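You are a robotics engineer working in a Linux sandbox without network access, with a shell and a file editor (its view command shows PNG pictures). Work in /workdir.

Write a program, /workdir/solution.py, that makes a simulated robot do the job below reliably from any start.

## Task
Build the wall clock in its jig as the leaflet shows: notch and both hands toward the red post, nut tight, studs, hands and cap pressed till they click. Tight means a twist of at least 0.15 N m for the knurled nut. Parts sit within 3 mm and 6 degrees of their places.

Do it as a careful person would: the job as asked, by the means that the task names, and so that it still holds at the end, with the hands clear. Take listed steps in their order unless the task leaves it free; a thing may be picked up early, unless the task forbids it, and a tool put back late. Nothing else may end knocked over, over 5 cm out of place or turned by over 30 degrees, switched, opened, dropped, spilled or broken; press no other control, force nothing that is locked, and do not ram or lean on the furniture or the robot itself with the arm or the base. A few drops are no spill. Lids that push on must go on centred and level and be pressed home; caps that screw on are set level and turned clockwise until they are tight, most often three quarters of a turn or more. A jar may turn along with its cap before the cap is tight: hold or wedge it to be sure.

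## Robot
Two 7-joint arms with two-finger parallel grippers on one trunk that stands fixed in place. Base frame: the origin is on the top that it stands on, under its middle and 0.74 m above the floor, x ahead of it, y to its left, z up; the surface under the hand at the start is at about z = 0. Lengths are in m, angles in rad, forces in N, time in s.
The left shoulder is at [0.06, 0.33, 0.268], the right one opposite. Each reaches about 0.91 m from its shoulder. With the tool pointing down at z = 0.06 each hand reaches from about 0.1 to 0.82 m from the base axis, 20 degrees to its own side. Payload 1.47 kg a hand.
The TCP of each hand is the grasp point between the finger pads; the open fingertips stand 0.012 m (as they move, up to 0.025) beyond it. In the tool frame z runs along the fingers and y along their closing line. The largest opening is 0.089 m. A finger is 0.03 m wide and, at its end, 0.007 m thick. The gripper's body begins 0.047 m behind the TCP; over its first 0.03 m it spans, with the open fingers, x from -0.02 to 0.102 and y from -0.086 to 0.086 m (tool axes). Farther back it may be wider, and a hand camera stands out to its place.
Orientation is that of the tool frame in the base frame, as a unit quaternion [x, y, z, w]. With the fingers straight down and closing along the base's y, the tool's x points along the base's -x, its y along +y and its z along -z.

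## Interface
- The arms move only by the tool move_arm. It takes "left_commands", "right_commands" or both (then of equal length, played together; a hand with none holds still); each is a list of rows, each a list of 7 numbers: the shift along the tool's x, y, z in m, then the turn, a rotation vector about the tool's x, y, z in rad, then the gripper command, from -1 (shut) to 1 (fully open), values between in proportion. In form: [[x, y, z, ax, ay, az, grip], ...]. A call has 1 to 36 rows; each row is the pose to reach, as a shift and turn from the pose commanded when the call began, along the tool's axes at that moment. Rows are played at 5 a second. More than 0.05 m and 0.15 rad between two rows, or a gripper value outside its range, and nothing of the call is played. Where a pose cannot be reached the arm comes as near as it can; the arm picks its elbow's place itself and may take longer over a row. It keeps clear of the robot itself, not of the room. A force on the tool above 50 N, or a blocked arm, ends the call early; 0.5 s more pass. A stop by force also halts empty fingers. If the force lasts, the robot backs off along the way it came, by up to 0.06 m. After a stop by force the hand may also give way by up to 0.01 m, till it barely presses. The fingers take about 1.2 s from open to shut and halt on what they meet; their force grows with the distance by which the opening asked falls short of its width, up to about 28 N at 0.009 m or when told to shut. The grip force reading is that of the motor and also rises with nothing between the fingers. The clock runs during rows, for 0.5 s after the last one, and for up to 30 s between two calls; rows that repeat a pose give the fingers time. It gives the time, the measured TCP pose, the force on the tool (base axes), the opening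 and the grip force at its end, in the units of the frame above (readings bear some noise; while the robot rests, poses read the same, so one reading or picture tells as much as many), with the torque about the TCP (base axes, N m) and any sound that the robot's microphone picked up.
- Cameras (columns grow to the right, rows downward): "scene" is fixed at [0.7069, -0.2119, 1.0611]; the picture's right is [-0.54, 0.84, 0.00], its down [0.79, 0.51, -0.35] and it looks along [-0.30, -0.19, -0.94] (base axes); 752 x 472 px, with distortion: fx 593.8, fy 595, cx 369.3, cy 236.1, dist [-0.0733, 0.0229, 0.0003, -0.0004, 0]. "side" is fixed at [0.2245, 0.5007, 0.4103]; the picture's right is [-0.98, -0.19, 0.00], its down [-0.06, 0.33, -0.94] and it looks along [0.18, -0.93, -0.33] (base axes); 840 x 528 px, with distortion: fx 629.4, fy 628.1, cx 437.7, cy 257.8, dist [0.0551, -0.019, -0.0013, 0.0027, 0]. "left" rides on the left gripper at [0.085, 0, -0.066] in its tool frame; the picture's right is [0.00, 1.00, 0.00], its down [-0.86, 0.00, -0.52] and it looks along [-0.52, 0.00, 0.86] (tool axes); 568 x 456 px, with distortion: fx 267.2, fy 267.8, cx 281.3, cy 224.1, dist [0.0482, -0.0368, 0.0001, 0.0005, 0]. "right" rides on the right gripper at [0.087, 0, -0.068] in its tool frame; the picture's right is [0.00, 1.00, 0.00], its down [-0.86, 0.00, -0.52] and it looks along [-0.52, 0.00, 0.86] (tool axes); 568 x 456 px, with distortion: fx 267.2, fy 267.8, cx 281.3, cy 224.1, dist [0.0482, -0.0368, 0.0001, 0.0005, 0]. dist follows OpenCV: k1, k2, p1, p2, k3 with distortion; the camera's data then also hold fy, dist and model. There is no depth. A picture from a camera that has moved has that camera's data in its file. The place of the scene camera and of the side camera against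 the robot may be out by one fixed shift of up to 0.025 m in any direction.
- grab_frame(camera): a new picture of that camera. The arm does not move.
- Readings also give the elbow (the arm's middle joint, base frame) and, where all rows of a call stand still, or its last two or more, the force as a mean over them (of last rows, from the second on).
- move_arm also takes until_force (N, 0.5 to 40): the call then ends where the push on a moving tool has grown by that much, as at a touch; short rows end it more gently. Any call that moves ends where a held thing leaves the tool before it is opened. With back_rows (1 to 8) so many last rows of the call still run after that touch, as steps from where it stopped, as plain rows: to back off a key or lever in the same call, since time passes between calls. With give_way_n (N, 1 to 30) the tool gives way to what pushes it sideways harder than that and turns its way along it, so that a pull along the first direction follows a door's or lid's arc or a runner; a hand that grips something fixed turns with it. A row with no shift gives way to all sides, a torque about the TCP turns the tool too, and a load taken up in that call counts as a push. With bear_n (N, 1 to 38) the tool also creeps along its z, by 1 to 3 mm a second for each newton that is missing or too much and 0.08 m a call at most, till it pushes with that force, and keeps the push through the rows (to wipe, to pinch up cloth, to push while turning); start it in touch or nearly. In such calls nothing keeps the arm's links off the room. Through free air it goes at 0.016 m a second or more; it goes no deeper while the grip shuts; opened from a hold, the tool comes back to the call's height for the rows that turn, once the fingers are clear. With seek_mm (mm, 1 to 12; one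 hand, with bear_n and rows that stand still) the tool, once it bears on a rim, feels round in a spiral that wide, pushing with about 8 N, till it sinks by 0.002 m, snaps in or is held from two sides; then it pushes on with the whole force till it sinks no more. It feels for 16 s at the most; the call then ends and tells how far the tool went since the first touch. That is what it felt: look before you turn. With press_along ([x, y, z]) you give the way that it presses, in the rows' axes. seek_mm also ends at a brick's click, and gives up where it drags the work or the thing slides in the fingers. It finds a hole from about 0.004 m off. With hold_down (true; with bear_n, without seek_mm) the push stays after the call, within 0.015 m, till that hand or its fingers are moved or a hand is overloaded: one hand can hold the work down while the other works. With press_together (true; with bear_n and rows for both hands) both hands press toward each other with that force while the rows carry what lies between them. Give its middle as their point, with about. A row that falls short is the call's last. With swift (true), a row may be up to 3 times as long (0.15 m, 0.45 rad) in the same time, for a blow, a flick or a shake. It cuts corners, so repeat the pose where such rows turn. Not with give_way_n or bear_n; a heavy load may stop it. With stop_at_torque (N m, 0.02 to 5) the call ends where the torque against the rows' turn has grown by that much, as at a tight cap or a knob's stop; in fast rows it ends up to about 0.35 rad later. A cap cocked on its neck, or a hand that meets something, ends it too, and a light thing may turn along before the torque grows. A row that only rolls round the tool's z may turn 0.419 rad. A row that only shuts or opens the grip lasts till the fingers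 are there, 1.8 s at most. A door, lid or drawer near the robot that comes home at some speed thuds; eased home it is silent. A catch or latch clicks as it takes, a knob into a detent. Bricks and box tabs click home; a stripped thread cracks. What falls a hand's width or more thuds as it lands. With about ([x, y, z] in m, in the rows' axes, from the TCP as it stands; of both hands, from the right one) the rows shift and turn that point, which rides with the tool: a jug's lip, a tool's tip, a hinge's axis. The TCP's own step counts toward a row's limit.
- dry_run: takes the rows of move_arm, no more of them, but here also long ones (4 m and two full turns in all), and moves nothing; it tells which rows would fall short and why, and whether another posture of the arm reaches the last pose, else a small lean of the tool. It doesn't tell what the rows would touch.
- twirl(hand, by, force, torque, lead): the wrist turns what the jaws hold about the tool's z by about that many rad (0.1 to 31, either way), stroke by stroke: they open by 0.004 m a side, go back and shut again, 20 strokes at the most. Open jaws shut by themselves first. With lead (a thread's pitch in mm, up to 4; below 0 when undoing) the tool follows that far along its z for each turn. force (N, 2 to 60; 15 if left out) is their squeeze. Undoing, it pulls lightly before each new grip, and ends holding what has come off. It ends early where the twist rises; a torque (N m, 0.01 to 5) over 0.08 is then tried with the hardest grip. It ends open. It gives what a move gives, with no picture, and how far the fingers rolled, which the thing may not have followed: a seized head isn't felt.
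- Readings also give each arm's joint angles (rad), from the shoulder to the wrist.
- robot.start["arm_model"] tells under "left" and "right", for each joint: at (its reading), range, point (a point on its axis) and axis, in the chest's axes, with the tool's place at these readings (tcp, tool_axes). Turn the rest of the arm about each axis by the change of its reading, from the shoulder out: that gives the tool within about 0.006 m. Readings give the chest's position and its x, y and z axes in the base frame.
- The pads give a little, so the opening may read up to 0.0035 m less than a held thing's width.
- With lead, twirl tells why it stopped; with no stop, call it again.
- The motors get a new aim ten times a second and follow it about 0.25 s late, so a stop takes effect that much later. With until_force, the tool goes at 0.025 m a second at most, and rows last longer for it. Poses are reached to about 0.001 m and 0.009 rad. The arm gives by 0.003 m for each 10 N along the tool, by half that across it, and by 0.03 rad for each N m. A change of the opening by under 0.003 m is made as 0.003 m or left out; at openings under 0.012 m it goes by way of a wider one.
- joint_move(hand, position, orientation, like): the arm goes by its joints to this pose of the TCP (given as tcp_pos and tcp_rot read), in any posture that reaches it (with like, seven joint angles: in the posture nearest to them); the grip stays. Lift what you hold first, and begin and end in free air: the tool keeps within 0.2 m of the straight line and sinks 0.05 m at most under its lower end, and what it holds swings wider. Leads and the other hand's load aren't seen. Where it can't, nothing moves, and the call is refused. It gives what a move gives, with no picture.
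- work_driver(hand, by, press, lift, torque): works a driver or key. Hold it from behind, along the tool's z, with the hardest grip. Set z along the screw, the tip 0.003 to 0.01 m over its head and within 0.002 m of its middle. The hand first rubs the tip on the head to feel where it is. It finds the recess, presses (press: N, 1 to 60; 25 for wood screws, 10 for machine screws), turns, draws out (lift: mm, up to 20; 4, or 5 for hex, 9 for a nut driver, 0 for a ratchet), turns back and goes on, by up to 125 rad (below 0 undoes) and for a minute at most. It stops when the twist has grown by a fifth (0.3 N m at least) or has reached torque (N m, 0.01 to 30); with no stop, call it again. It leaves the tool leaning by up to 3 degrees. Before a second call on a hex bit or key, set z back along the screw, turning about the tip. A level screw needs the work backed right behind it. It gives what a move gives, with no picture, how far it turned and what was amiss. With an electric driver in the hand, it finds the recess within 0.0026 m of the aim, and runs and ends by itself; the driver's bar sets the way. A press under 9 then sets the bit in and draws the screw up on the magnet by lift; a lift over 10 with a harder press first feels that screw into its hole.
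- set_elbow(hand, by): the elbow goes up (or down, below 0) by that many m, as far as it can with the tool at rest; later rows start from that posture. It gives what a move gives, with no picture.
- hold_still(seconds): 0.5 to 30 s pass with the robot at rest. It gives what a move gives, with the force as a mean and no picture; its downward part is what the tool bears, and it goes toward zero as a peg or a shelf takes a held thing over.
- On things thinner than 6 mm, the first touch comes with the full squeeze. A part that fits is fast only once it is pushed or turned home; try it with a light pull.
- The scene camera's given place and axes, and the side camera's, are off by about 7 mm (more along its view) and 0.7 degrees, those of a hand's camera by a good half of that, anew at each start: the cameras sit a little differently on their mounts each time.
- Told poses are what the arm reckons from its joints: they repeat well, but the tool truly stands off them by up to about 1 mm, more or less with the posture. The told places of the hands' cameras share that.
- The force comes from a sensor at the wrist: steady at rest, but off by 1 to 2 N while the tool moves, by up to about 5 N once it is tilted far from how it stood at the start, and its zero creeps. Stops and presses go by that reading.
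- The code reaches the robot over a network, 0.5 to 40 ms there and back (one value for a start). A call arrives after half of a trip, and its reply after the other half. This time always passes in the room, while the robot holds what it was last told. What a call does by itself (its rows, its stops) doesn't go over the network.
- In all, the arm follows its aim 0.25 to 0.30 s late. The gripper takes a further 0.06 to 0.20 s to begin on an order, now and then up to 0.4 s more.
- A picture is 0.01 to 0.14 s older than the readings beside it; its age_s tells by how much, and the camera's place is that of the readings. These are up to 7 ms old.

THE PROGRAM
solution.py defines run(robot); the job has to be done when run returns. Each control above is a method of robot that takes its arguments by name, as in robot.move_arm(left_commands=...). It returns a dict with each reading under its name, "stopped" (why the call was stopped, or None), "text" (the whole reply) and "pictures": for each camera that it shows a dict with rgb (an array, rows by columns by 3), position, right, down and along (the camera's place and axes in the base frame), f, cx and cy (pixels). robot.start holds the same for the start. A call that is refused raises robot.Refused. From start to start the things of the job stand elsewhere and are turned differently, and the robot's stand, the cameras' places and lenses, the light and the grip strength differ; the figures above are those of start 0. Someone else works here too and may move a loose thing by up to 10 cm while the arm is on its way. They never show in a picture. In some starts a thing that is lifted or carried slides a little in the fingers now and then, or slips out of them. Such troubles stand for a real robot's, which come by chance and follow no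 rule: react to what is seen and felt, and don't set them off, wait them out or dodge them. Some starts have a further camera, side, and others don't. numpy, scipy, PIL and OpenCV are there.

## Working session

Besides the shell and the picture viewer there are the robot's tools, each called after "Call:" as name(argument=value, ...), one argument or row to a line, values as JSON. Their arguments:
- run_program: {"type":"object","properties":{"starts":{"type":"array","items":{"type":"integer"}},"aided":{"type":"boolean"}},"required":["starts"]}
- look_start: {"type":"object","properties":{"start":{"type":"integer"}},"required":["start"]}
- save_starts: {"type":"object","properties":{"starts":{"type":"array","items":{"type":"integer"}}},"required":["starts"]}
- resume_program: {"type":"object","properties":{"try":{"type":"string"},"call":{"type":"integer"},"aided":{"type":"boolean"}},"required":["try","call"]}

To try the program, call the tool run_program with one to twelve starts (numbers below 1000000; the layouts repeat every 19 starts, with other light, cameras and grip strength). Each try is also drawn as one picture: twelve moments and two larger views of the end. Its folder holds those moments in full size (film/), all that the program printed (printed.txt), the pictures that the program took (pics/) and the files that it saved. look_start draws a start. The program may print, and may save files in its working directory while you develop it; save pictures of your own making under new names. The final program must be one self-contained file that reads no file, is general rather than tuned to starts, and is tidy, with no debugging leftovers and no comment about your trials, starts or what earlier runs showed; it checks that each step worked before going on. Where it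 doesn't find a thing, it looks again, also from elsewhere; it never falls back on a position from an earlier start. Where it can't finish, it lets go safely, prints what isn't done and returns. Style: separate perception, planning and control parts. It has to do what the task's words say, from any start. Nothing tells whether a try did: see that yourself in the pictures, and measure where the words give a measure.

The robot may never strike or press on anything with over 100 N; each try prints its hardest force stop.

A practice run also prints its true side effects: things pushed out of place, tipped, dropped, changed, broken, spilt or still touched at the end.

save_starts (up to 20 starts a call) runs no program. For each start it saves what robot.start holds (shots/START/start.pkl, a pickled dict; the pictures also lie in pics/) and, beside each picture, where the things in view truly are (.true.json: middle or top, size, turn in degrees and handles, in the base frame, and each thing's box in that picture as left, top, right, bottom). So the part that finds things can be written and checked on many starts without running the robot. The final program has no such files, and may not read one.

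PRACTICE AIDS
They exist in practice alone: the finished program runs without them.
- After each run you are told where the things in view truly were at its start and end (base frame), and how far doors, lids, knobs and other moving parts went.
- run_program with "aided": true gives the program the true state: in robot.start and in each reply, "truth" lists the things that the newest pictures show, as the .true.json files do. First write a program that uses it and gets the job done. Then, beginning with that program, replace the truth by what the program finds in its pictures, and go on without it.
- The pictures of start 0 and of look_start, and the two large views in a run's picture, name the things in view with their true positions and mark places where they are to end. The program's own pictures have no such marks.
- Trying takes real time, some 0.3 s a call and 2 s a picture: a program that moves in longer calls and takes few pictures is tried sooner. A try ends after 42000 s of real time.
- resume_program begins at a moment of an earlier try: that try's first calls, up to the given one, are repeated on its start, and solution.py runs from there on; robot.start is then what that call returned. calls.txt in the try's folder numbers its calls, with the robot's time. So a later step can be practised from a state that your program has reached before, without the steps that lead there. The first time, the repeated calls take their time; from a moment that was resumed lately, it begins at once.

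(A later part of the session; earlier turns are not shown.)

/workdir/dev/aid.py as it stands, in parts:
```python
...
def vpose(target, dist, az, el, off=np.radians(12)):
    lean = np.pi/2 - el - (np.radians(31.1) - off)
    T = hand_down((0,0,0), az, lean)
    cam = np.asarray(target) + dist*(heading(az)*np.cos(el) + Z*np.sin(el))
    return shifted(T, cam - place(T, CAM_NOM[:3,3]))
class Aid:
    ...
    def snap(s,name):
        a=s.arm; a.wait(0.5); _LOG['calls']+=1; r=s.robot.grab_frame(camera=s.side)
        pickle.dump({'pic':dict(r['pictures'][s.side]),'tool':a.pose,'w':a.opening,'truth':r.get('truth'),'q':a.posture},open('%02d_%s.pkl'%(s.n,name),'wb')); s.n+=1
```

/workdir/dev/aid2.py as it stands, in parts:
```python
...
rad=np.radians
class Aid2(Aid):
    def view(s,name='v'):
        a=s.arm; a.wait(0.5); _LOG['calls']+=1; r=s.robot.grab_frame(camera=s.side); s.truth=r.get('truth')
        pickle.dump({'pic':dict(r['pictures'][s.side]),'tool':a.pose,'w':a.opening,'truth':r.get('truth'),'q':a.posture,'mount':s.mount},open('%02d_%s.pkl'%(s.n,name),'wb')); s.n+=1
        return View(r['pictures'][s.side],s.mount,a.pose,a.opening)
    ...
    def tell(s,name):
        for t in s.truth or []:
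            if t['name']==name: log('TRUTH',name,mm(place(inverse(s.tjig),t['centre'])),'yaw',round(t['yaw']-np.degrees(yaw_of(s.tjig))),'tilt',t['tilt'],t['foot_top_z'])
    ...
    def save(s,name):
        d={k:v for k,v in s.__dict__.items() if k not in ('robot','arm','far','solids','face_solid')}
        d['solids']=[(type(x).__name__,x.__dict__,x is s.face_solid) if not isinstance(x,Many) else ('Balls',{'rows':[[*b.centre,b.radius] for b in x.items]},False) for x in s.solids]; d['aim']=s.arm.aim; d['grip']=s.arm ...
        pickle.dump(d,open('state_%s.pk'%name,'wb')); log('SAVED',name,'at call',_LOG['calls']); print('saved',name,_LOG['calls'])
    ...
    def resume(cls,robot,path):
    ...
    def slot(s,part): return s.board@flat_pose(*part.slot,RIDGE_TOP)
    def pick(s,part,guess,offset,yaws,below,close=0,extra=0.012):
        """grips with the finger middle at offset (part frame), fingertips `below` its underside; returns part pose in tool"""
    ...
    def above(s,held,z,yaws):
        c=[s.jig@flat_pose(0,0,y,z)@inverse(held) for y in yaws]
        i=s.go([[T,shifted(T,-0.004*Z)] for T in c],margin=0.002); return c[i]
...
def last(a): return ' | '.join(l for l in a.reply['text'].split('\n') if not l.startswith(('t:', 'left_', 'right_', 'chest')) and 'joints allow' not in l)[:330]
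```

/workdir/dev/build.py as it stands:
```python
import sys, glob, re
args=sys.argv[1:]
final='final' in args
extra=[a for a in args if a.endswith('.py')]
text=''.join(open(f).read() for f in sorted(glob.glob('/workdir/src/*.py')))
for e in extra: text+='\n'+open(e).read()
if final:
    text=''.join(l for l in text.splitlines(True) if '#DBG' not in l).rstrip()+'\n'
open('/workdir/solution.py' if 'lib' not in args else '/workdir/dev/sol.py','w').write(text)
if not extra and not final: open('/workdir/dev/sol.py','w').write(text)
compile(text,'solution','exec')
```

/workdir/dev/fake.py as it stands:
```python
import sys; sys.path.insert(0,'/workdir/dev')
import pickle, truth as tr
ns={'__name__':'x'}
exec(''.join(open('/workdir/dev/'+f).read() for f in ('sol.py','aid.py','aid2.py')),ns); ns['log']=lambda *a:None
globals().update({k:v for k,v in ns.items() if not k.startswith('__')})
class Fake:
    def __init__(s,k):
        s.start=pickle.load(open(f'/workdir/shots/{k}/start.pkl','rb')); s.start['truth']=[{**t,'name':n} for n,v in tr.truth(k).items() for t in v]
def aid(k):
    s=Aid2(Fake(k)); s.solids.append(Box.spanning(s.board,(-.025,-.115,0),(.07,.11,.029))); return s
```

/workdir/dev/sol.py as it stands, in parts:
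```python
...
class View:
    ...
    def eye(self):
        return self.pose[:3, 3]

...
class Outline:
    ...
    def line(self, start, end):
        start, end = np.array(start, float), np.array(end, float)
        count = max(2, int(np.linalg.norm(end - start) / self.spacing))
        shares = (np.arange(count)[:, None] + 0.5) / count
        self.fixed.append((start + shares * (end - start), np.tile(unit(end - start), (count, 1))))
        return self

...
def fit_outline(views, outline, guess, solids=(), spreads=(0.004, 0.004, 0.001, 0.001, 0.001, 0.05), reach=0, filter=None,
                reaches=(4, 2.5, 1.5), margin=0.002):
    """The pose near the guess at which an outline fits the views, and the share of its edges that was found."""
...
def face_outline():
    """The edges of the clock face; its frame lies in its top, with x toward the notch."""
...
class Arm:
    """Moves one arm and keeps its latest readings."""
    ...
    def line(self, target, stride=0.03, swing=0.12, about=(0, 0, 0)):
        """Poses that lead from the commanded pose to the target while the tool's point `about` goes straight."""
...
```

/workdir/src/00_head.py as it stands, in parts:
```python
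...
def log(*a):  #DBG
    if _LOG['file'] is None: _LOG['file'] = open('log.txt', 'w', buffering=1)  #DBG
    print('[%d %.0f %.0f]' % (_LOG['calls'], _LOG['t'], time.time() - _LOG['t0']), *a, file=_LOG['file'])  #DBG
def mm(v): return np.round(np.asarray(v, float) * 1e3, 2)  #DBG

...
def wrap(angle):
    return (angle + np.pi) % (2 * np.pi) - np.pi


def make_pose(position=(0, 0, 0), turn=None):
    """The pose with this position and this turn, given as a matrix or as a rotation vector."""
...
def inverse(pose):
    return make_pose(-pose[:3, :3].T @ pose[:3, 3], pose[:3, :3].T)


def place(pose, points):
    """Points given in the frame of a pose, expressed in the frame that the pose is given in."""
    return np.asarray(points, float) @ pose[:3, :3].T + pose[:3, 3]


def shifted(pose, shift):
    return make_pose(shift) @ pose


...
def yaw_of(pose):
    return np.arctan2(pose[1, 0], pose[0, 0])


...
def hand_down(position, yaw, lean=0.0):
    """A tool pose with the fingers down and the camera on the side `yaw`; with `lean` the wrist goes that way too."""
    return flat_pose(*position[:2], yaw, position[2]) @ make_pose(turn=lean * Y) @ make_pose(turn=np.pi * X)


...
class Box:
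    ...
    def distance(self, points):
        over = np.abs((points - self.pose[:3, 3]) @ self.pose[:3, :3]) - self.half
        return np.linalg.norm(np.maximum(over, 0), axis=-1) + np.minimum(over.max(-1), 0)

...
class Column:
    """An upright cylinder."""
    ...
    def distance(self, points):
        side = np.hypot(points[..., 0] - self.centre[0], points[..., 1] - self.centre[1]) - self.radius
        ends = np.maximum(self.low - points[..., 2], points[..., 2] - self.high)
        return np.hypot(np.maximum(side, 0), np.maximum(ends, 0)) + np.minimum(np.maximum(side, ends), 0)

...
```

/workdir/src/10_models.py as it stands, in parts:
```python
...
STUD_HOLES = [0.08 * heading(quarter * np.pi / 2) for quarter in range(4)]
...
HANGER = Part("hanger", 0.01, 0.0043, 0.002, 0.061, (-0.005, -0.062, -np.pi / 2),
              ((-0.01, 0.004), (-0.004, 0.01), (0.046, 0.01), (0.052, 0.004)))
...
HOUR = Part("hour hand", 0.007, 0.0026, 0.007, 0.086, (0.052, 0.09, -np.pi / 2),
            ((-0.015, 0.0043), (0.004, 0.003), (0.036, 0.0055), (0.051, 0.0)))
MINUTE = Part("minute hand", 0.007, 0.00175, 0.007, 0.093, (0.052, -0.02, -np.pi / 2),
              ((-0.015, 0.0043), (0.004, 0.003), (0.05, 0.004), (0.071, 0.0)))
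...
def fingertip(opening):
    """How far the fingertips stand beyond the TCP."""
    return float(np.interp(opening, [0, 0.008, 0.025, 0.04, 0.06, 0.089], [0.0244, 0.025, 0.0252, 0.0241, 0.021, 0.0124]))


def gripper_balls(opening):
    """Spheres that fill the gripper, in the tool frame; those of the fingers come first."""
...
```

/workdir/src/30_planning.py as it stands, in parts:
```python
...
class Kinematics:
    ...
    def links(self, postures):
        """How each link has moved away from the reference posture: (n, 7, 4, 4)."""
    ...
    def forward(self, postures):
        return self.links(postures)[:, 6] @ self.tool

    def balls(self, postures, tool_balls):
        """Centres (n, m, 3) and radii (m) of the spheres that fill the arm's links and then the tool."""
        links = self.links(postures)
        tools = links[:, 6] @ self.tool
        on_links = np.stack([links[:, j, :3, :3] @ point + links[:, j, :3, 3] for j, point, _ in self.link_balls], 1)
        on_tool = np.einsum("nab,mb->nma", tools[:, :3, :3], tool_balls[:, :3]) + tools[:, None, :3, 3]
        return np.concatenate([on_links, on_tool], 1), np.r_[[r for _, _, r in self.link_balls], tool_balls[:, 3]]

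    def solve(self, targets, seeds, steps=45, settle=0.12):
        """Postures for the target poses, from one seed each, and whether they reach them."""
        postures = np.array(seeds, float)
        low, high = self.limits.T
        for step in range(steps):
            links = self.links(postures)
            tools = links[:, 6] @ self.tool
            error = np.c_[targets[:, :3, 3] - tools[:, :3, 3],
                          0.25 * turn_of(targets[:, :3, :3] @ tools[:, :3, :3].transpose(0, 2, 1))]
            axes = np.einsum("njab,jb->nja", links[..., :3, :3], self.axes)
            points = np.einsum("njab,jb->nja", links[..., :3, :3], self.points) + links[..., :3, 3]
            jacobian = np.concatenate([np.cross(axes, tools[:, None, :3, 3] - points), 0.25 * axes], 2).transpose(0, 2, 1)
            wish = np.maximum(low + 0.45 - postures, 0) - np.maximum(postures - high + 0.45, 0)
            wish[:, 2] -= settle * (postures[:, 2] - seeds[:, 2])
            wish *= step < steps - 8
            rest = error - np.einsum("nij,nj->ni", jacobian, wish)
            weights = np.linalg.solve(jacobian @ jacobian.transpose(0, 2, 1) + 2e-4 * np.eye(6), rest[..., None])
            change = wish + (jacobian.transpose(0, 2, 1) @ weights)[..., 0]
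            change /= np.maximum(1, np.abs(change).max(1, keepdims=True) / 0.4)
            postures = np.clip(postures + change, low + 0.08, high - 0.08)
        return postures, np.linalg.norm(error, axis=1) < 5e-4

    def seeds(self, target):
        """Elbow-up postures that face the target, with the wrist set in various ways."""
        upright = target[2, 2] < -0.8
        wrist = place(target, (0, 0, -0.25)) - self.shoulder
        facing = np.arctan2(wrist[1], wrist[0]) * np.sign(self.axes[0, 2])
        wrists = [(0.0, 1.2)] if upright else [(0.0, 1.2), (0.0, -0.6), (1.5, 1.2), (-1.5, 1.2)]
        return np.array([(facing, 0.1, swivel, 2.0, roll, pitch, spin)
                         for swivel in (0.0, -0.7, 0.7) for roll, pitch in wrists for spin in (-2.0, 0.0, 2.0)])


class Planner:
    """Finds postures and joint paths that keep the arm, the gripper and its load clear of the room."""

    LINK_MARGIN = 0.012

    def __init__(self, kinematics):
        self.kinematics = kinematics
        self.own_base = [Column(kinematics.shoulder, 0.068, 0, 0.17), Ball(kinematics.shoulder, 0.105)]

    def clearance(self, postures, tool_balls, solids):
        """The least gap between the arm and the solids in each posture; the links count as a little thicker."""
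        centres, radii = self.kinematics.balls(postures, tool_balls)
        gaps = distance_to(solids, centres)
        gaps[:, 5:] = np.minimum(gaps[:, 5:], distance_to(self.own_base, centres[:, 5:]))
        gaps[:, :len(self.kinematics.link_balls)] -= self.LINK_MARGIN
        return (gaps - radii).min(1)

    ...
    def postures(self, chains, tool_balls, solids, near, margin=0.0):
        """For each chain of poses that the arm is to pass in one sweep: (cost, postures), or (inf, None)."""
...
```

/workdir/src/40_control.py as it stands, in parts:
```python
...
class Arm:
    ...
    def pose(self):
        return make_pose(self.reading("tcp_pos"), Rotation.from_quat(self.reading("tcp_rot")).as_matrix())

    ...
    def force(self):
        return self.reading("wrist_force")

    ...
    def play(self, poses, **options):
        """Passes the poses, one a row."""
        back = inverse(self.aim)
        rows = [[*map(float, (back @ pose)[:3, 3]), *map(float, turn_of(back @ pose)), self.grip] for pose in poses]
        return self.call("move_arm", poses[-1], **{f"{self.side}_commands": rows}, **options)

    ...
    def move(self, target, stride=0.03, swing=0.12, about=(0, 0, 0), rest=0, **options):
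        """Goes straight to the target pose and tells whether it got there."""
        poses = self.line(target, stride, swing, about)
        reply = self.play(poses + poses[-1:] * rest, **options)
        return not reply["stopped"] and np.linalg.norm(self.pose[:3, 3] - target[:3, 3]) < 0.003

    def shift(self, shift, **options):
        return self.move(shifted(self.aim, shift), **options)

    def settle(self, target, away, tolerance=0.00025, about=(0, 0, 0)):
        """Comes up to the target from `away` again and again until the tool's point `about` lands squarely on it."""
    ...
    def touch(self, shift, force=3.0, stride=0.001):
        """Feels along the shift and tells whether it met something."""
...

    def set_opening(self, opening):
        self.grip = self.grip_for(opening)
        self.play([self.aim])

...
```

```bash
cd /workdir/dev; cat > t7.py <<'E'
from fake import *
for k in range(19):
    s=aid(k); s.solids.pop(); P=s.arm.planner; out=[]
    for part in (HANGER,MINUTE,HOUR):
        S=s.slot(part); ys=np.radians(np.arange(0,360,45)); off=0.021 if part is HANGER else 0
        g=lambda F,y,h: hand_down(place(F,(off,0,0.0262+h)),yaw_of(F)+y)
        r=P.postures([[g(S,y,0.04),g(S,y,0.003)] for y in ys],gripper_balls(0.026),s.solids,s.arm.posture,0.0005)
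        F=s.jig@make_pose(0.107*Z)
        r2=P.postures([[g(F,y,0.02),g(F,y,0.0)] for y in ys],gripper_balls(0.014),[x for x in s.solids if not(isinstance(x,Column) and x.radius==0.004)],s.arm.posture,0.0005)
        out.append(part.name[:4]+' r=%.2f '%np.linalg.norm((S[:3,3]-s.arm.kinematics.shoulder)[:2])+''.join('.' if x[0]>50 else str(min(9,int(x[0]*2))) for x in r)+' '+''.join('.' if x[0]>50 else str(min(9,int(x[0]*2))) for x in r2))
    print(k,s.side,' | '.join(out))
print(s.arm.kinematics.limits)
E
python3 t7.py
```

```text
0 right hang r=0.25 33322333 00000001 | minu r=0.20 ........ 00000002 | hour r=0.25 .3...... 00000002
1 right hang r=0.24 ........ 00000003 | minu r=0.19 ........ 0000000. | hour r=0.24 ........ 0000000.
2 left hang r=0.30 ...00... 00000000 | minu r=0.34 00000020 00000000 | hour r=0.33 00000020 00000000
3 left hang r=0.21 ........ 00000200 | minu r=0.28 11111111 00000200 | hour r=0.32 00000002 00000200
4 left hang r=0.26 22222222 00000400 | minu r=0.33 00000010 00000.00 | hour r=0.37 00000002 00000.00
5 right hang r=0.32 00100000 00000002 | minu r=0.29 12111111 00000002 | hour r=0.35 03000000 00000002
6 left hang r=0.23 ........ 00000100 | minu r=0.30 11000001 00000100 | hour r=0.37 00000003 00000100
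7 left hang r=0.27 11111121 00000200 | minu r=0.32 00000020 00000200 | hour r=0.34 00000000 00000200
8 right hang r=0.26 ........ 00000003 | minu r=0.21 ........ 0000000. | hour r=0.27 22111111 0000000.
9 left hang r=0.26 22222222 00000400 | minu r=0.33 00000010 00000.00 | hour r=0.37 00000002 00000.00
10 right hang r=0.32 00000000 00000001 | minu r=0.25 22322222 00000002 | hour r=0.24 ........ 00000002
11 left hang r=0.15 ........ 00000100 | minu r=0.21 ........ 00000100 | hour r=0.26 22222222 00000100
12 right hang r=0.27 ........ 00000003 | minu r=0.23 ........ 0000000. | hour r=0.28 12111111 0000000.
13 left hang r=0.32 .000000. 00000000 | minu r=0.36 00000030 00000000 | hour r=0.36 00000030 00000000
14 left hang r=0.26 22222222 00000400 | minu r=0.33 00000010 00000.00 | hour r=0.37 00000002 00000.00
15 right hang r=0.22 ........ 00000001 | minu r=0.18 ........ 00000002 | hour r=0.24 ........ 00000002
16 left hang r=0.22 ........ 00000200 | minu r=0.29 11111111 00000200 | hour r=0.33 00000002 00000200
17 right hang r=0.22 ........ 00000001 | minu r=0.17 ........ 00000001 | hour r=0.21 ........ 00000001
18 right hang r=0.27 2.222222 00000002 | minu r=0.24 ........ 00000002 | hour r=0.31 02000000 00000002
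[[-3.0543  3.0543]
 [-2.0246  2.0595]
 [-3.0543  3.0543]
 [-0.0524  3.1591]
 [-3.0543  3.0543]
 [-1.6581  3.1067]
 [-3.0543  3.0543]]
```

```bash
cd /workdir/dev; cat > t8.py <<'E'
from fake import *
for k,part in ((1,HANGER),(8,HANGER),(0,MINUTE),(11,HANGER),(17,MINUTE),(15,HANGER),(6,HANGER),(12,HANGER)):
    s=aid(k); s.solids.pop(); P=s.arm.planner; K=s.arm.kinematics
    S=s.slot(part); off=0.021 if part is HANGER else 0
    T=hand_down(place(S,(off,0,0.0292)),yaw_of(S)); seeds=K.seeds(T)
    q,ok=K.solve(np.array([T]*len(seeds)),seeds)
    print(k,part.name,T[:3,3],'shoulder',K.shoulder,ok.astype(int))
    for qq in q[ok][::2]:
        c,r=K.balls(qq,gripper_balls(.026)); c=c[0]
        g=[(round(1e3*float((x.distance(c)-r).min())),type(x).__name__,int(np.argmin(x.distance(c)-r))) for x in s.solids]; o=[(round(1e3*float((x.distance(c[5:])-r[5:]).min())),5+int(np.argmin(x.distance(c[5:])-r[5:]))) for x in P.own_base]
        print('   ',qq,sorted(g)[:2],o)
E
python3 t8.py; python3 -c "
from fake import *
s=aid(0); K=s.arm.kinematics; print(K.points,K.axes,K.reference)"
```

```text
1 hanger [ 0.2292 -0.164   0.0512] shoulder [ 0.0599 -0.33    0.2679] [1 1 0 1 1 0 1 1 1]
    [ 0.7671 -0.4423  0.0118  3.058   0.0101  0.526  -1.5346] [(0, 'Box', 2), (12, 'Box', 10)] [(107, 69), (-10, 6)]
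    [ 1.3538 -0.5433 -0.7771  3.0241 -0.6606  0.632  -1.0895] [(-2, 'Box', 2), (12, 'Box', 10)] [(105, 9), (0, 6)]
    [ 0.172  -0.5546  0.809   3.0209  0.6884  0.6432 -1.9857] [(-1, 'Box', 2), (12, 'Box', 10)] [(105, 7), (0, 6)]
    [ 0.3353 -0.4953  0.5982  3.0377  0.507   0.5839 -1.8621] [(0, 'Box', 2), (12, 'Box', 10)] [(106, 7), (-4, 6)]
8 hanger [ 0.2469 -0.1498  0.0512] shoulder [ 0.06   -0.33    0.2678] [1 1 0 1 1 0 1 1 1]
    [ 0.7619 -0.3407  0.0064  2.9829  0.0046  0.4995 -1.5745] [(12, 'Box', 15), (26, 'Box', 15)] [(125, 8), (11, 6)]
    [ 1.3562 -0.4173 -0.7307  2.9602 -0.5298  0.5647 -1.2092] [(12, 'Box', 15), (26, 'Box', 15)] [(119, 9), (17, 6)]
    [ 0.1588 -0.4233  0.754   2.9585  0.5484  0.5699 -1.9466] [(12, 'Box', 15), (26, 'Box', 15)] [(119, 7), (18, 6)]
    [ 0.293  -0.3866  0.5888  2.9685  0.4205  0.5388 -1.8579] [(12, 'Box', 15), (26, 'Box', 15)] [(120, 7), (15, 6)]
0 minute hand [ 0.2281 -0.2246  0.0512] shoulder [ 0.0599 -0.33    0.2682] [0 0 0 0 0 0 0 0 0]
11 hanger [0.1401 0.1991 0.0512] shoulder [0.06   0.3301 0.2677] [0 0 0 0 0 0 0 0 0]
17 minute hand [ 0.1931 -0.2316  0.0512] shoulder [ 0.0601 -0.3301  0.2681] [0 0 0 0 0 0 0 0 0]
15 hanger [ 0.2368 -0.1955  0.0512] shoulder [ 0.0599 -0.33    0.268 ] [0 0 0 1 1 0 1 1 0]
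    [ 1.2201 -0.6405 -0.8134  3.0649 -0.7449  0.6952 -1.1009] [(12, 'Box', 10), (13, 'Box', 2)] [(92, 73), (-13, 9)]
    [ 0.0562 -0.6533  0.8432  3.0618  0.7719  0.7085 -2.086 ] [(12, 'Box', 10), (26, 'Box', 10)] [(92, 73), (-13, 7)]
6 hanger [0.2628 0.2558 0.0512] shoulder [0.0599 0.33   0.2678] [0 0 0 0 1 0 0 0 0]
    [ 0.9834 -0.7305 -0.9165  3.0722 -0.8589  0.7743 -1.4518] [(12, 'Box', 43), (26, 'Box', 43)] [(89, 81), (-19, 7)]
12 hanger [ 0.2598 -0.1468  0.0512] shoulder [ 0.06   -0.33    0.2679] [1 1 0 1 1 0 1 1 1]
    [ 0.7379 -0.2933  0.0045  2.9443  0.0029  0.4906 -1.6163] [(12, 'Box', 43), (26, 'Box', 43)] [(132, 8), (21, 6)]
    [ 1.3364 -0.3592 -0.7115  2.9268 -0.463   0.5396 -1.2939] [(12, 'Box', 43), (26, 'Box', 43)] [(127, 9), (26, 6)]
    [ 0.1316 -0.3632  0.7298  2.9256  0.4765  0.5427 -1.9442] [(12, 'Box', 43), (26, 'Box', 43)] [(127, 7), (26, 6)]
    [ 0.2511 -0.3352  0.5864  2.9327  0.3741  0.5216 -1.8726] [(12, 'Box', 43), (26, 'Box', 43)] [(128, 7), (25, 6)]
[[ 0.0599 -0.33    0.2682]
 [ 0.0599 -0.33    0.2682]
 [ 0.0007 -0.2586  0.5462]
 [ 0.0398 -0.2896  0.5625]
 [ 0.3068 -0.5038  0.6411]
 [ 0.3068 -0.5038  0.6411]
 [ 0.3655 -0.5524  0.5443]] [[ 0.      0.      1.    ]
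 [ 0.7696  0.6385  0.    ]
 [-0.2021  0.2436  0.9486]
 [ 0.6357  0.7695 -0.0622]
 [ 0.7711 -0.6367  0.0038]
 [ 0.6367  0.7711 -0.0007]
 [ 0.0014 -0.002  -1.    ]] [-0.8782 -0.322   0.1978  1.8832  0.0616  1.5722  2.4478]
```

```bash
cd /workdir; python3 - <<'E'
import re
p='src/30_planning.py'; s=open(p).read()
old=s[s.index('    def seeds(self, target):'):s.index('class Planner')]
new='''    def seeds(self, target):
        """Elbow-up postures that face the target, with the wrist set in various ways."""
        wrist = place(target, (0, 0, -0.25)) - self.shoulder
        facing = np.arctan2(wrist[1], wrist[0]) * np.sign(self.axes[0, 2])
        wrists = [(0.0, 1.2)] if target[2, 2] < -0.8 else [(0.0, 1.2), (0.0, -0.6), (1.5, 1.2), (-1.5, 1.2)]
        shapes = [(0.0, 0.1, swivel, 2.0, roll, pitch) for swivel in (0.0, -0.7, 0.7) for roll, pitch in wrists]
        if np.hypot(*wrist[:2]) < 0.3:  # close in, the hand hangs under the forearm
            shapes += [(-side * 1.2 * swivel, -0.4, side * swivel, 2.7, -side * (3.1 - swivel), -0.7)
                       for side in (-1, 1) for swivel in (0.4, 0.8)]
        return np.array([(facing + shape[0], *shape[1:], spin) for shape in shapes for spin in (-2.0, 0.0, 2.0)])


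'''
open(p,'w').write(s.replace(old,new))
E
python3 dev/build.py lib; cd dev; python3 t8.py | cut -c1-200; python3 t7.py
```

```text
1 hanger [ 0.2292 -0.164   0.0512] shoulder [ 0.0599 -0.33    0.2679] [1 1 0 1 1 0 1 1 1 0 0 0 0 0 0 0 0 0 1 1 0]
    [ 0.7671 -0.4423  0.0118  3.058   0.0101  0.526  -1.5346] [(0, 'Box', 2), (12, 'Box', 10)] [(107, 69), (-10, 6)]
    [ 1.3538 -0.5433 -0.7771  3.0241 -0.6606  0.632  -1.0895] [(-2, 'Box', 2), (12, 'Box', 10)] [(105, 9), (0, 6)]
    [ 0.172  -0.5546  0.809   3.0209  0.6884  0.6432 -1.9857] [(-1, 'Box', 2), (12, 'Box', 10)] [(105, 7), (0, 6)]
    [ 0.3353 -0.4953  0.5982  3.0377  0.507   0.5839 -1.8621] [(0, 'Box', 2), (12, 'Box', 10)] [(106, 7), (-4, 6)]
    [-1.0473 -0.6383  1.5082  2.6639 -2.1657 -0.801   0.4841] [(1, 'Column', 2), (12, 'Box', 10)] [(107, 69), (92, 103)]
8 hanger [ 0.2469 -0.1498  0.0512] shoulder [ 0.06   -0.33    0.2678] [1 1 0 1 1 0 1 1 1 0 0 0 0 0 0 0 0 0 1 1 0]
    [ 0.7619 -0.3407  0.0064  2.9829  0.0046  0.4995 -1.5745] [(12, 'Box', 15), (26, 'Box', 15)] [(125, 8), (11, 6)]
    [ 1.3562 -0.4173 -0.7307  2.9602 -0.5298  0.5647 -1.2092] [(12, 'Box', 15), (26, 'Box', 15)] [(119, 9), (17, 6)]
    [ 0.1588 -0.4233  0.754   2.9585  0.5484  0.5699 -1.9466] [(12, 'Box', 15), (26, 'Box', 15)] [(119, 7), (18, 6)]
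    [ 0.293  -0.3866  0.5888  2.9685  0.4205  0.5388 -1.8579] [(12, 'Box', 15), (26, 'Box', 15)] [(120, 7), (15, 6)]
    [-1.1298 -0.782   1.5586  2.6019 -2.0563 -0.922   0.3742] [(-32, 'Column', 2), (12, 'Box', 15)] [(129, 73), (109, 5)]
0 minute hand [ 0.2281 -0.2246  0.0512] shoulder [ 0.0599 -0.33    0.2682] [0 0 0 0 0 0 0 0 0 0 0 1 0 1 1 1 1 0 1 1 1]
    [ 2.0846 -0.2778 -1.3219  2.7189  2.6141 -0.5562  2.0171] [(12, 'Box', 15), (26, 'Box', 15)] [(68, 73), (54, 103)]
    [ 2.0866 -0.281  -1.3221  2.7197  2.6089 -0.5576  2.0235] [(12, 'Box', 15), (26, 'Box', 15)] [(68, 73), (54, 103)]
    [-0.965  -0.2785  1.3209  2.7194 -2.6126 -0.5565  0.671 ] [(12, 'Box', 15), (26, 'Box', 15)] [(68, 73), (54, 103)]
    [-0.9712 -0.2885  1.3213  2.7219 -2.5963 -0.5609  0.6508] [(12, 'Box', 15), (26, 'Box', 15)] [(68, 73), (54, 103)]
11 hanger [0.1401 0.1991 0.0512] shoulder [0.06   0.3301 0.2677] [0 0 0 0 0 0 0 0 0 1 1 1 1 1 1 0 1 1 1 1 1]
    [ 2.7407 -1.2092 -1.2856  3.0313  1.8938 -1.2423 -2.9391] [(12, 'Box', 15), (26, 'Box', 15)] [(23, 77), (-16, 9)]
    [ 2.0892 -0.3121 -0.8456  2.8656  2.6741 -0.5352  2.393 ] [(12, 'Box', 15), (26, 'Box', 15)] [(23, 77), (9, 103)]
    [ 2.1354 -0.3324 -0.8756  2.8713  2.637  -0.545   2.444 ] [(12, 'Box', 15), (26, 'Box', 15)] [(23, 77), (9, 103)]
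    [-0.0451 -0.3125  0.8456  2.8659 -2.6736 -0.5353  1.0809] [(12, 'Box', 15), (26, 'Box', 15)] [(23, 77), (9, 103)]
    [-0.3158 -0.483   1.011   2.9135 -2.4124 -0.6319  0.7297] [(12, 'Box', 15), (26, 'Box', 15)] [(23, 77), (9, 103)]
    [-0.0908 -0.3327  0.8754  2.8716 -2.6368 -0.545   1.0304] [(12, 'Box', 15), (26, 'Box', 15)] [(23, 77), (9, 103)]
17 minute hand [ 0.1931 -0.2316  0.0512] shoulder [ 0.0601 -0.3301  0.2681] [0 0 0 0 0 0 0 0 0 0 1 1 0 1 1 1 1 1 1 1 1]
    [ 1.7956 -0.2838 -0.9509  2.8249  2.6757 -0.5324  2.0584] [(12, 'Box', 10), (26, 'Box', 10)] [(35, 73), (21, 103)]
    [ 1.8382 -0.3053 -0.9776  2.8307  2.6373 -0.542   2.1098] [(12, 'Box', 10), (26, 'Box', 10)] [(35, 73), (21, 103)]
    [-0.56   -0.3033  0.9754  2.8302 -2.6411 -0.5411  0.7406] [(12, 'Box', 10), (26, 'Box', 10)] [(35, 73), (21, 103)]
    [-0.5246 -0.2854  0.9531  2.8253 -2.6732 -0.5331  0.7834] [(12, 'Box', 10), (26, 'Box', 10)] [(35, 73), (21, 103)]
    [-0.5646 -0.3057  0.9782  2.8308 -2.6368 -0.5423  0.7348] [(12, 'Box', 10), (26, 'Box', 10)] [(35, 73), (21, 103)]
15 hanger [ 0.2368 -0.1955  0.0512] shoulder [ 0.0599 -0.33    0.268 ] [0 0 0 1 1 0 1 1 0 0 0 0 0 0 1 1 0 0 1 1 0]
    [ 1.2201 -0.6405 -0.8134  3.0649 -0.7449  0.6952 -1.1009] [(12, 'Box', 10), (13, 'Box', 2)] [(92, 73), (-13, 9)]
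    [ 0.0562 -0.6533  0.8432  3.0618  0.7719  0.7085 -2.086 ] [(12, 'Box', 10), (26, 'Box', 10)] [(92, 73), (-13, 7)]
    [ 2.3968 -0.4477 -1.4792  2.6787  2.3642 -0.6618  2.4954] [(12, 'Box', 10), (26, 'Box', 10)] [(92, 73), (77, 103)]
    [-1.1399 -0.8385  1.4326  2.751  -2.0138 -0.953   0.249 ] [(-39, 'Column', 2), (12, 'Box', 10)] [(92, 73), (69, 9)]
6 hanger [0.2628 0.2558 0.0512] shoulder [0.0599 0.33   0.2678] [0 0 0 0 1 0 0 0 0 0 0 0 0 0 1 1 0 0 1 1 0]
    [ 0.9834 -0.7305 -0.9165  3.0722 -0.8589  0.7743 -1.4518] [(12, 'Box', 43), (26, 'Box', 43)] [(89, 81), (-19, 7)]
    [-1.3828 -0.6     1.417   2.7339 -2.2005 -0.762   0.0058] [(12, 'Box', 43), (26, 'Box', 43)] [(89, 81), (71, 103)]
    [-1.357  -0.4242  1.445   2.6943 -2.3943 -0.6445  0.2235] [(12, 'Box', 43), (26, 'Box', 43)] [(89, 81), (71, 103)]
12 hanger [ 0.2598 -0.1468  0.0512] shoulder [ 0.06   -0.33    0.2679] [1 1 0 1 1 0 1 1 1 0 1 1 0 0 0 1 1 1 1 1 0]
    [ 0.7379 -0.2933  0.0045  2.9443  0.0029  0.4906 -1.6163] [(12, 'Box', 43), (26, 'Box', 43)] [(132, 8), (21, 6)]
    [ 1.3364 -0.3592 -0.7115  2.9268 -0.463   0.5396 -1.2939] [(12, 'Box', 43), (26, 'Box', 43)] [(127, 9), (26, 6)]
    [ 0.1316 -0.3632  0.7298  2.9256  0.4765  0.5427 -1.9442] [(12, 'Box', 43), (26, 'Box', 43)] [(127, 7), (26, 6)]
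    [ 0.2511 -0.3352  0.5864  2.9327  0.3741  0.5216 -1.8726] [(12, 'Box', 43), (26, 'Box', 43)] [(128, 7), (25, 6)]
    [ 0.1941  0.1985  0.621   2.425   2.9252 -0.5649  1.775 ] [(12, 'Box', 43), (26, 'Box', 43)] [(141, 73), (126, 103)]
    [ 1.2719  0.1961 -0.6005  2.4246 -2.9345 -0.5642  1.2904] [(12, 'Box', 43), (26, 'Box', 43)] [(141, 73), (126, 103)]
    [-1.1835 -1.13    1.5233  2.595  -1.8495 -1.2214  0.1877] [(-89, 'Column', 2), (12, 'Box', 43)] [(141, 73), (110, 5)]
0 right hang r=0.25 33322333 00000001 | minu r=0.20 22222222 00000002 | hour r=0.25 33333333 00000002
1 right hang r=0.24 33333333 00000003 | minu r=0.19 22222222 0000000. | hour r=0.24 33333333 0000000.
2 left hang r=0.30 ...00... 00000000 | minu r=0.34 00000020 00000000 | hour r=0.33 00000020 00000000
3 left hang r=0.21 22233323 00000200 | minu r=0.28 11111111 00000200 | hour r=0.32 00000002 00000200
4 left hang r=0.26 22222222 00000400 | minu r=0.33 00000010 00000.00 | hour r=0.37 00000002 00000.00
5 right hang r=0.32 00100000 00000002 | minu r=0.29 12111111 00000002 | hour r=0.35 03000000 00000002
6 left hang r=0.23 32323333 00000100 | minu r=0.30 11000001 00000100 | hour r=0.37 00000003 00000100
7 left hang r=0.27 11111121 00000200 | minu r=0.32 00000020 00000200 | hour r=0.34 00000000 00000200
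8 right hang r=0.26 .3333333 00000003 | minu r=0.21 23333222 0000000. | hour r=0.27 22111111 0000000.
9 left hang r=0.26 22222222 00000400 | minu r=0.33 00000010 00000.00 | hour r=0.37 00000002 00000.00
10 right hang r=0.32 00000000 00000001 | minu r=0.25 22322222 00000002 | hour r=0.24 33333333 00000002
11 left hang r=0.15 222222.2 00000100 | minu r=0.21 22233333 00000100 | hour r=0.26 22222222 00000100
12 right hang r=0.27 .3333333 00000003 | minu r=0.23 33333333 0000000. | hour r=0.28 12111111 0000000.
13 left hang r=0.32 .000000. 00000000 | minu r=0.36 00000030 00000000 | hour r=0.36 00000030 00000000
14 left hang r=0.26 22222222 00000400 | minu r=0.33 00000010 00000.00 | hour r=0.37 00000002 00000.00
15 right hang r=0.22 33333323 00000001 | minu r=0.18 22222222 00000002 | hour r=0.24 33333333 00000002
16 left hang r=0.22 32333333 00000200 | minu r=0.29 11111111 00000200 | hour r=0.33 00000002 00000200
17 right hang r=0.22 33333323 00000001 | minu r=0.17 22.22212 00000001 | hour r=0.21 33333223 00000001
18 right hang r=0.27 23222222 00000002 | minu r=0.24 33333333 00000002 | hour r=0.31 02000000 00000002
[[-3.0543  3.0543]
 [-2.0246  2.0595]
 [-3.0543  3.0543]
 [-0.0524  3.1591]
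 [-3.0543  3.0543]
 [-1.6581  3.1067]
 [-3.0543  3.0543]]
```

```bash
cd /workdir
python3 - <<'E'
p='src/30_planning.py'; s=open(p).read()
s=s.replace('''            axes = np.einsum("njab,jb->nja", links[..., :3, :3], self.axes)
            points = np.einsum("njab,jb->nja", links[..., :3, :3], self.points) + links[..., :3, 3]
            jacobian = np.concatenate([np.cross(axes, tools[:, None, :3, 3] - points), 0.25 * axes], 2).transpose(0, 2, 1)
''','''            jacobian = self.jacobian(links, tools[:, :3, 3])
''')
s=s.replace('''    def solve(self, targets''','''    def jacobian(self, links, tips):
        """How the joints move and turn the tool's tip; turns count as the way of a point 0.25 m out."""
        axes = np.einsum("njab,jb->nja", links[..., :3, :3], self.axes)
        points = np.einsum("njab,jb->nja", links[..., :3, :3], self.points) + links[..., :3, 3]
        return np.concatenate([np.cross(axes, tips[:, None] - points), 0.25 * axes], 2).transpose(0, 2, 1)

    def compliance(self, posture):
        """The matrix that tells how far the fingertips give under a force."""
        jacobian = self.jacobian(self.links(posture), place(self.forward(posture)[0], [0.025 * Z]))[0, :3]
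        return 1.35e-3 * jacobian @ jacobian.T + 2.2e-4 * np.eye(3)

    def solve(self, targets''')
open(p,'w').write(s)
p='src/40_control.py'; s=open(p).read()
s=s.replace('''    def set_opening(self''','''    def press(self, force, travel):
        """Bears down from a touch, step by step and without sideways load, then eases off.

        It ends at a snap, at the force, or when the tool has sunk by `travel`, and tells whether it heard the snap."""
        start, unloaded = self.aim, self.force
        compliance = self.kinematics.compliance(self.posture)
        load, snapped = np.zeros(3), False
        for _ in range(20):
            aim = shifted(self.aim, compliance @ (load * (0.7, 0.7, 0) - 4 * Z))
            reply = self.play([aim] * 3)
            load, snapped = self.force - unloaded, "snap" in reply["text"]
            log('  press', load, mm(self.pose[:3, 3] - start[:3, 3]), snapped, [k for k in reply if not k.startswith(('left', 'right'))] if snapped else '')  #DBG
            if reply["stopped"]:
                break
            self.aim = aim
            if snapped or load[2] > force or start[2, 3] - self.pose[2, 3] > travel:
                break
        self.move(start, stride=0.005)
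        return snapped

    def set_opening(self''')
open(p,'w').write(s)
E
cat > dev/e13.py <<'E'
def top_press(s,point,top,opening,yaws,name):
    a=s.arm; a.set_opening(opening); tip=fingertip(opening); g=lambda y,h: hand_down(point*[1,1,0]+(top+tip+h)*Z,y)
    if yaws is None: y=yaw_of(a.aim); a.move(g(y,0.012))
    else: i=s.go([[g(y,0.02),g(y,0.003)] for y in yaws],margin=0.001); y=yaws[i]; a.move(g(y,0.008))
    a.touch(-0.016*Z,2.0,0.001); z0=a.pose[2,3]-tip; r=a.press(36,0.008); a.shift(0.004*Z); a.touch(-0.01*Z,2.0,0.001); log('PRESSED',name,r,mm(z0),mm(a.pose[2,3]-tip)); a.shift(0.04*Z); s.view('after')
def go(robot):
    s=Aid2.resume(robot,'/workdir/runs/016_start0/state_stud_set.pk'); a=s.arm; s.n=100; J=yaw_of(s.jig); D=s.dial; yaws=rad(np.arange(0,360,30))
    s.solids.append(Column(s.jig[:2,3],0.1,0.06,0.072))
    a.shift(0.05*Z)
    top_press(s,place(D,STUD_HOLES[2]),0.083,0,yaws,'stud'); s.tell('hour stud'); s.tell('poured clock face'); s.save('stud_done')
    for part in (HOUR,MINUTE):
        a.shift(0.05*Z)
        held=s.pick(part,s.slot(part),0.0,[0,np.pi],-0.001)
        log('opening',mm(a.opening),a.posture); a.shift(0.08*Z); log(a.posture)
        T=s.above(held,0.112,[0]); v=s.view('over')
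        D2,sup=fit_outline([v],face_outline(),D,reach=4,spreads=(.002,.002,.001,.003,.003,.005)); log('dial2',mm(place(inverse(D),D2[:3,3])),sup)
        a.settle(shifted(T,-0.004*Z),0.005*Z,about=held[:3,3]); a.touch(-0.03*Z,2.5,0.001); log('STOP',part.name,mm(place(inverse(s.jig),place(a.pose,held[:3,3])))); s.view('in'); s.tell('short hour hand'); s.tell('long minute hand'); s.save(part.name[:4]+'_in')
        a.set_opening(0.022); a.shift(0.025*Z); s.view('rel'); s.tell('short hour hand'); s.tell('long minute hand')
        top_press(s,s.jig[:3,3],part.seat+0.008,0.0065,None,part.name); s.tell('short hour hand'); s.tell('long minute hand')
    s.save('hands_done')
    c=np.array(s.T['white cap'][0]['centre']); vs=[]; used=None; azs=rad(np.arange(0,360,30)); a.shift(0.05*Z); a.set_opening(0.024)
    for k in range(2):
        A=[z for z in azs if used is None or 1.0<abs(wrap(z-used))<2.2]
        i=s.go([vpose(c,0.14,z,rad(62)) for z in A],margin=0.008); used=A[i]; vs.append(s.view('cap')); s.tell('white cap'); log(a.posture)
    c=np.array([t for t in s.truth if t['name']=='white cap'][0]['centre']); P=make_pose(c*[1,1,0])
    g=lambda y,h: hand_down(c*[1,1,0]+(h+0.0252)*Z,y)
    i=s.go([[g(y,0.03),g(y,0.003)] for y in yaws],margin=0.001); y=yaws[i]; s.view('pre'); a.move(g(y,0.003),stride=.002,until_force=3); a.set_opening(0); log('grip',mm(a.opening),a.posture)
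    held=inverse(a.pose)@P; held[1,3]=0; a.shift(0.04*Z); s.view('held'); a.shift(0.08*Z)
    T=s.above(held,0.112,yaws); s.view('over'); a.settle(shifted(T,-0.004*Z),0.005*Z,about=held[:3,3]); a.touch(-0.015*Z,2.5,0.001); log('STOP cap',mm(place(inverse(s.jig),place(a.pose,held[:3,3])))); s.view('in'); s.tell('white cap'); s.save('cap_in')
    a.set_opening(0.022); a.shift(0.025*Z); s.view('rel'); s.tell('white cap')
    top_press(s,s.jig[:3,3],0.113,0,None,'cap'); s.tell('white cap')
E
python3 dev/build.py dev/aid.py dev/aid2.py dev/e13.py
```

```text
(no output)
```

Call:
resume_program(
  try="016_start0",
  call=366,
  aided=true,
)

```text
start 0: the program ran to its end; ended at 644 s after 84 calls; force stops 0; side effects: clock minute is still touched; picture: runs/018_start0/film.png
truly, at the start (base frame, m): steel hanger middle [0.224, -0.141, 0.023], turned 45.0 degrees; rubber washer middle [0.354, -0.269, 0.024], turned 135.0 degrees; poured clock face middle [0.636, -0.592, 0.043], turned 104.0 degrees; brass washer middle [0.317, -0.233, 0.023], turned 135.0 degrees; knurled nut middle [0.146, -0.052, 0.005], turned 89.0 degrees; hour stud middle [0.417, -0.111, 0.006], turned -117.0 degrees; hour stud middle [0.334, -0.421, 0.006], turned 151.0 degrees; hour stud middle [0.52, -0.254, 0.006], turned 13.0 degrees; hour stud middle [0.257, -0.405, 0.006], turned -51.0 degrees; short hour hand middle [0.295, -0.291, 0.026], turned 45.0 degrees; long minute hand middle [0.21, -0.207, 0.026], turned 45.0 degrees; white cap middle [0.196, -0.318, 0.006], turned 131.0 degrees; leaflet middle [0.268, -0.665, 0.133], turned 144.0 degrees; clock movement middle [0.463, -0.428, 0.075], turned 135.0 degrees; parts board middle [0.279, -0.202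, 0.011], turned 135.0 degrees
truly, at the end (base frame, m): poured clock face middle [0.463, -0.428, 0.068], turned 135.0 degrees; knurled nut middle [0.463, -0.428, 0.078], turned -12.0 degrees; hour stud middle [0.417, -0.111, 0.006], turned -117.0 degrees; hour stud middle [0.334, -0.421, 0.006], turned 151.0 degrees; hour stud middle [0.519, -0.371, 0.074], turned 63.0 degrees; hour stud middle [0.257, -0.405, 0.006], turned -51.0 degrees; short hour hand middle [0.451, -0.44, 0.089], turned 136.0 degrees; long minute hand middle [0.497, -0.128, 0.25], turned -45.0 degrees; white cap middle [0.196, -0.318, 0.006], turned 131.0 degrees; parts board middle [0.279, -0.202, 0.011], turned 135.0 degrees; clock movement middle [0.463, -0.428, 0.075], turned 135.0 degrees
saved stud_done 386
saved hour_in 411
EXC
```

```bash
cd /workdir; cut -c1-230 runs/018_start0/log.txt | grep -v '\]     hold_still\|\]     move_arm  p [^O]*$' | grep -v 'TRUTH hour stud \[\(-191\| 86\| 129\)' | grep -v 'move_arm  p.*OFF'
```

```text
[369 555 3]     joint_move  p [ 493.5 -379.8  130.5]  F [-1.1 -0.5  0.5] w 0.0 
[370 557 4]     joint_move  p [ 492.4 -366.9  124.1]  F [-0.7 -0.1  0.2] w 0.0 
[371 558 5]     joint_move  p [ 521.4 -371.   167.9]  F [-0.3  0.   0. ] w 0.0 
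[372 559 6]     joint_move  p [ 521.8 -370.8  127.2]  F [-0.1  0.2 -0.2] w 0.0 
[374 562 10]     move_arm {'until_force': 2.0} p [ 521.7 -370.7  107.7] OFF [-0.39  0.05 -8.3 ] 0.004 F [-0.4 -0.2  0.7] w 0.0 stopped in row 10 (right hand): the force on the tool changed by as much as was asked; the commanded po
[375 563 13]   press [1.4 1.  3.3] [ 0.02  0.24 -0.1 ] False 
[376 564 17]   press [ 1.1 -0.1  6.5] [-0.08  0.44 -0.2 ] False 
[377 565 21]   press [ 0.6  0.5 10. ] [-0.08  0.54 -0.4 ] False 
[378 566 24]   press [ 0.4  0.  14.5] [ 0.42  0.84 -0.6 ] False 
[379 568 27]   press [ 1.6  0.  16.4] [ 0.02  1.04 -0.8 ] False 
[380 569 30]   press [ 1.2  0.3 19.4] [ 0.22  0.84 -1.7 ] True ['stopped', 'text', 't', 'chest position', 'chest axes', 'heard', 'truth', 'pictures']
[383 573 37]     move_arm {'until_force': 2.0} p [ 521.8 -371.   106.6] OFF [-0.33 -0.26 -4.9 ] 0.003 F [-0.2 -0.2  0.8] w 0.0 stopped in row 8 (right hand): the force on the tool changed by as much as was asked; the commanded pos
[383 573 37] PRESSED stud True 83.3 82.2
[386 575 40] TRUTH hour stud [-80.61   0.    74.  ] yaw 198 tilt 0 [0.066, 0.082]
[386 575 40] TRUTH poured clock face [-0.71  0.71 68.  ] yaw 270 tilt 0 [0.065, 0.072]
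[386 575 40] SAVED stud_done at call 386
[389 580 44]     joint_move  p [ 307.6 -301.8   98.4]  F [-0.3  0.1  0. ] w 25.8 
[395 584 48] fit hour hand [-0.46  0.72 -0.01] 0.9426229508196722
[397 586 50]     move_arm {'until_force': 4} p [ 307.8 -302.7   48.3]  F [-0.2  0.2 -0.1] w 25.8 
[399 588 52] held [-0.1   0.05 25.58]
[402 590 55] inhand [-1.2   0.11 25.68] [ 0.0114  0.3621 -0.0135] 0.8214285714285714
[402 590 55] opening 14.1 [-0.475 -0.621  0.728  2.965  0.595  0.761  0.473]
[403 592 56] [-0.483 -0.867  0.583  2.841  0.483  1.126  0.476]
[404 594 59]     joint_move  p [ 464.7 -428.   136.7]  F [-0.3 -0.1 -0.1] w 14.1 
[406 595 61] dial2 [ 0.11 -0.04  0.36] 0.6556291390728477
[409 602 72]     move_arm {'until_force': 2.5} p [ 464.4 -427.3  112.8] OFF [-0.09 -0.36 -9.22] 0.005 F [-0.3  0.2  0.5] w 14.1 stopped in row 24 (right hand): the force on the tool changed by as much as was asked; the commanded p
[409 602 72] STOP hour hand [ 0.09 -0.26 87.22]
[411 604 75] TRUTH short hour hand [16.26  0.71 90.  ] yaw 270 tilt 0 [0.086, 0.094]
[411 604 75] TRUTH long minute hand [  22.63 -335.17   26.  ] yaw 180 tilt 0 [0.022, 0.029]
[411 604 75] SAVED hour_in at call 411
[415 606 79] TRUTH short hour hand [16.26  0.71 89.  ] yaw 271 tilt 5 [0.082, 0.096]
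[415 606 79] TRUTH long minute hand [  22.63 -335.17   26.  ] yaw 180 tilt 0 [0.022, 0.029]
[418 612 85]     move_arm {'until_force': 2.0} p [ 464.8 -427.9  119.2] OFF [-0.15  0.49 -4.31] 0.006 F [-0.3  0.2  0.6] w 6.1 stopped in row 14 (right hand): the force on the tool changed by as much as was asked; the commanded po
[419 613 89]   press [ 0.2 -0.3  4.7] [ 0.05 -0.25 -0.2 ] False 
[420 614 92]   press [ 0.1 -0.1  7.5] [-0.35  0.05 -0.2 ] False 
[421 615 95]   press [ 1.8 -0.5 10.2] [-0.75  0.15 -0.2 ] False 
[422 616 99]   press [ 0.3 -0.1 13.8] [-0.75  0.15 -0.4 ] False 
[423 618 102]   press [ 1.3  0.  16.8] [-0.45  0.25 -1.2 ] True ['stopped', 'text', 't', 'chest position', 'chest axes', 'heard', 'truth', 'pictures']
[426 622 108]     move_arm {'until_force': 2.0} p [ 464.5 -427.4  118.1] OFF [-0.01 -0.07 -4.9 ] 0.004 F [-0.4  0.2  0.7] w 6.1 stopped in row 8 (right hand): the force on the tool changed by as much as was asked; the commanded po
[426 622 108] PRESSED hour hand True 94.31 93.21
[429 624 111] TRUTH short hour hand [16.97  0.   89.  ] yaw 271 tilt 0 [0.085, 0.093]
[429 624 111] TRUTH long minute hand [  22.63 -335.17   26.  ] yaw 180 tilt 0 [0.022, 0.029]
[432 628 114]     joint_move  p [ 565.1 -387.6  266.1]  F [-0.3  0.3  0.5] w 25.8 
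[433 630 115]     joint_move  p [ 491.2 -179.1  204.6]  F [0.8 0.1 0.3] w 25.8 
[434 631 117]     joint_move  p [ 228.9 -224.7   98.3]  F [-0.3  0.1  0.1] w 25.8 
[440 635 121] fit minute hand [0.07 1.   0.24] 0.9512987012987013
[442 637 122]     move_arm {'until_force': 4} p [ 228.8 -224.8   48.9]  F [-0.2  0.2  0.4] w 25.8 
[444 640 125] held [ 0.32  0.27 26.01]
[447 641 127] inhand [ 0.17  0.01 26.33] [0.0382 0.3605 0.4056] 0.8707482993197279
[447 641 127] opening 14.1 [-0.726 -0.328  1.072  2.698 -2.662 -0.661 -2.426]
[448 642 129] [-0.583 -0.557  0.815  2.608 -2.663 -0.99  -2.484]
[449 644 131]     joint_move  p [ 472.4 -152.5  249.7]  F [0.3 0.5 0.3] w 14.1 
[450 644 131] refused it found no way there; nothing moved [-0.3546 -0.2178  0.2737  2.4523 -0.8867  0.2154 -1.5101]
[450 644 131] NO WAY
[450 644 131] Traceback (most recent call last):
  File "solution.py", line 1163, in run
    try: go(robot)
         ~~^^^^^^^
  File "solution.py", line 1187, in go
    T=s.above(held,0.112,[0]); v=s.view('over')
  File "solution.py", line 1161, in above
    i=s.go([[T,shifted(T,-0.004*Z)] for T in c],margin=0.002); return c[i]
                                                                      ~^^^
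TypeError: list indices must be integers or slices, not NoneType
```

```bash
cd /workdir
cat > dev/e14.py <<'E'
def go(robot):
    s=Aid2.resume(robot,'/workdir/runs/018_start0/state_hour_in.pk'); a=s.arm; a.aim=a.pose; a.grip=-1; K=a.kinematics; rng=np.random.default_rng(1)
    A=a.posture; B=np.array([-0.24,-0.05,0,2.375,0,0.818,-1.02]); log('A',A)
    def jm(q):
        P=K.forward(q)[0]; q0=a.posture; line=K.forward(np.linspace(q0,q,21))[:,:3,3]
        d=line[-1]-line[0]; t=np.clip((line-line[0])@d/(d@d),0,1); dev=np.linalg.norm(line-line[0]-t[:,None]*d,axis=1).max(); sag=min(line[0,2],line[-1,2])-line[:,2].min()
        try:
            t0=a.reply['t']; a.reply=robot.joint_move(hand='right',position=[*map(float,P[:3,3])],orientation=[*map(float,Rotation.from_matrix(P[:3,:3]).as_quat())],like=[*map(float,q)]); r='ok dq %s dt %.1f %s'%(np.round(a.posture-q,2),a.reply['t']-t0,last(a))
        except robot.Refused as e: r='REFUSED '+str(e)
        log(np.round(q0,2),'->',np.round(q,2),'dev',mm(dev),'sag',mm(sag),r)
    for t in (0.33,0.667,0.6,0.7,0.8,1,0,1,0,0.5,1,0.5,0): jm(A+t*(B-A))
    for k in range(50):
        while True:
            q=A+rng.uniform(0,1)*(B-A)+rng.normal(0,0.12,7)
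            if a.planner.clearance(np.linspace(a.posture,q,20),gripper_balls(.014),s.solids).min()>0.05 and K.forward(q)[0,2,3]>0.15 and abs(q[4])<2.95: break
        jm(q)
E
python3 dev/build.py dev/aid.py dev/aid2.py dev/e14.py
```

```text
(no output)
```

Call:
resume_program(
  try="018_start0",
  call=448,
)

```text
start 0: the simulator could not run this start; take another
```

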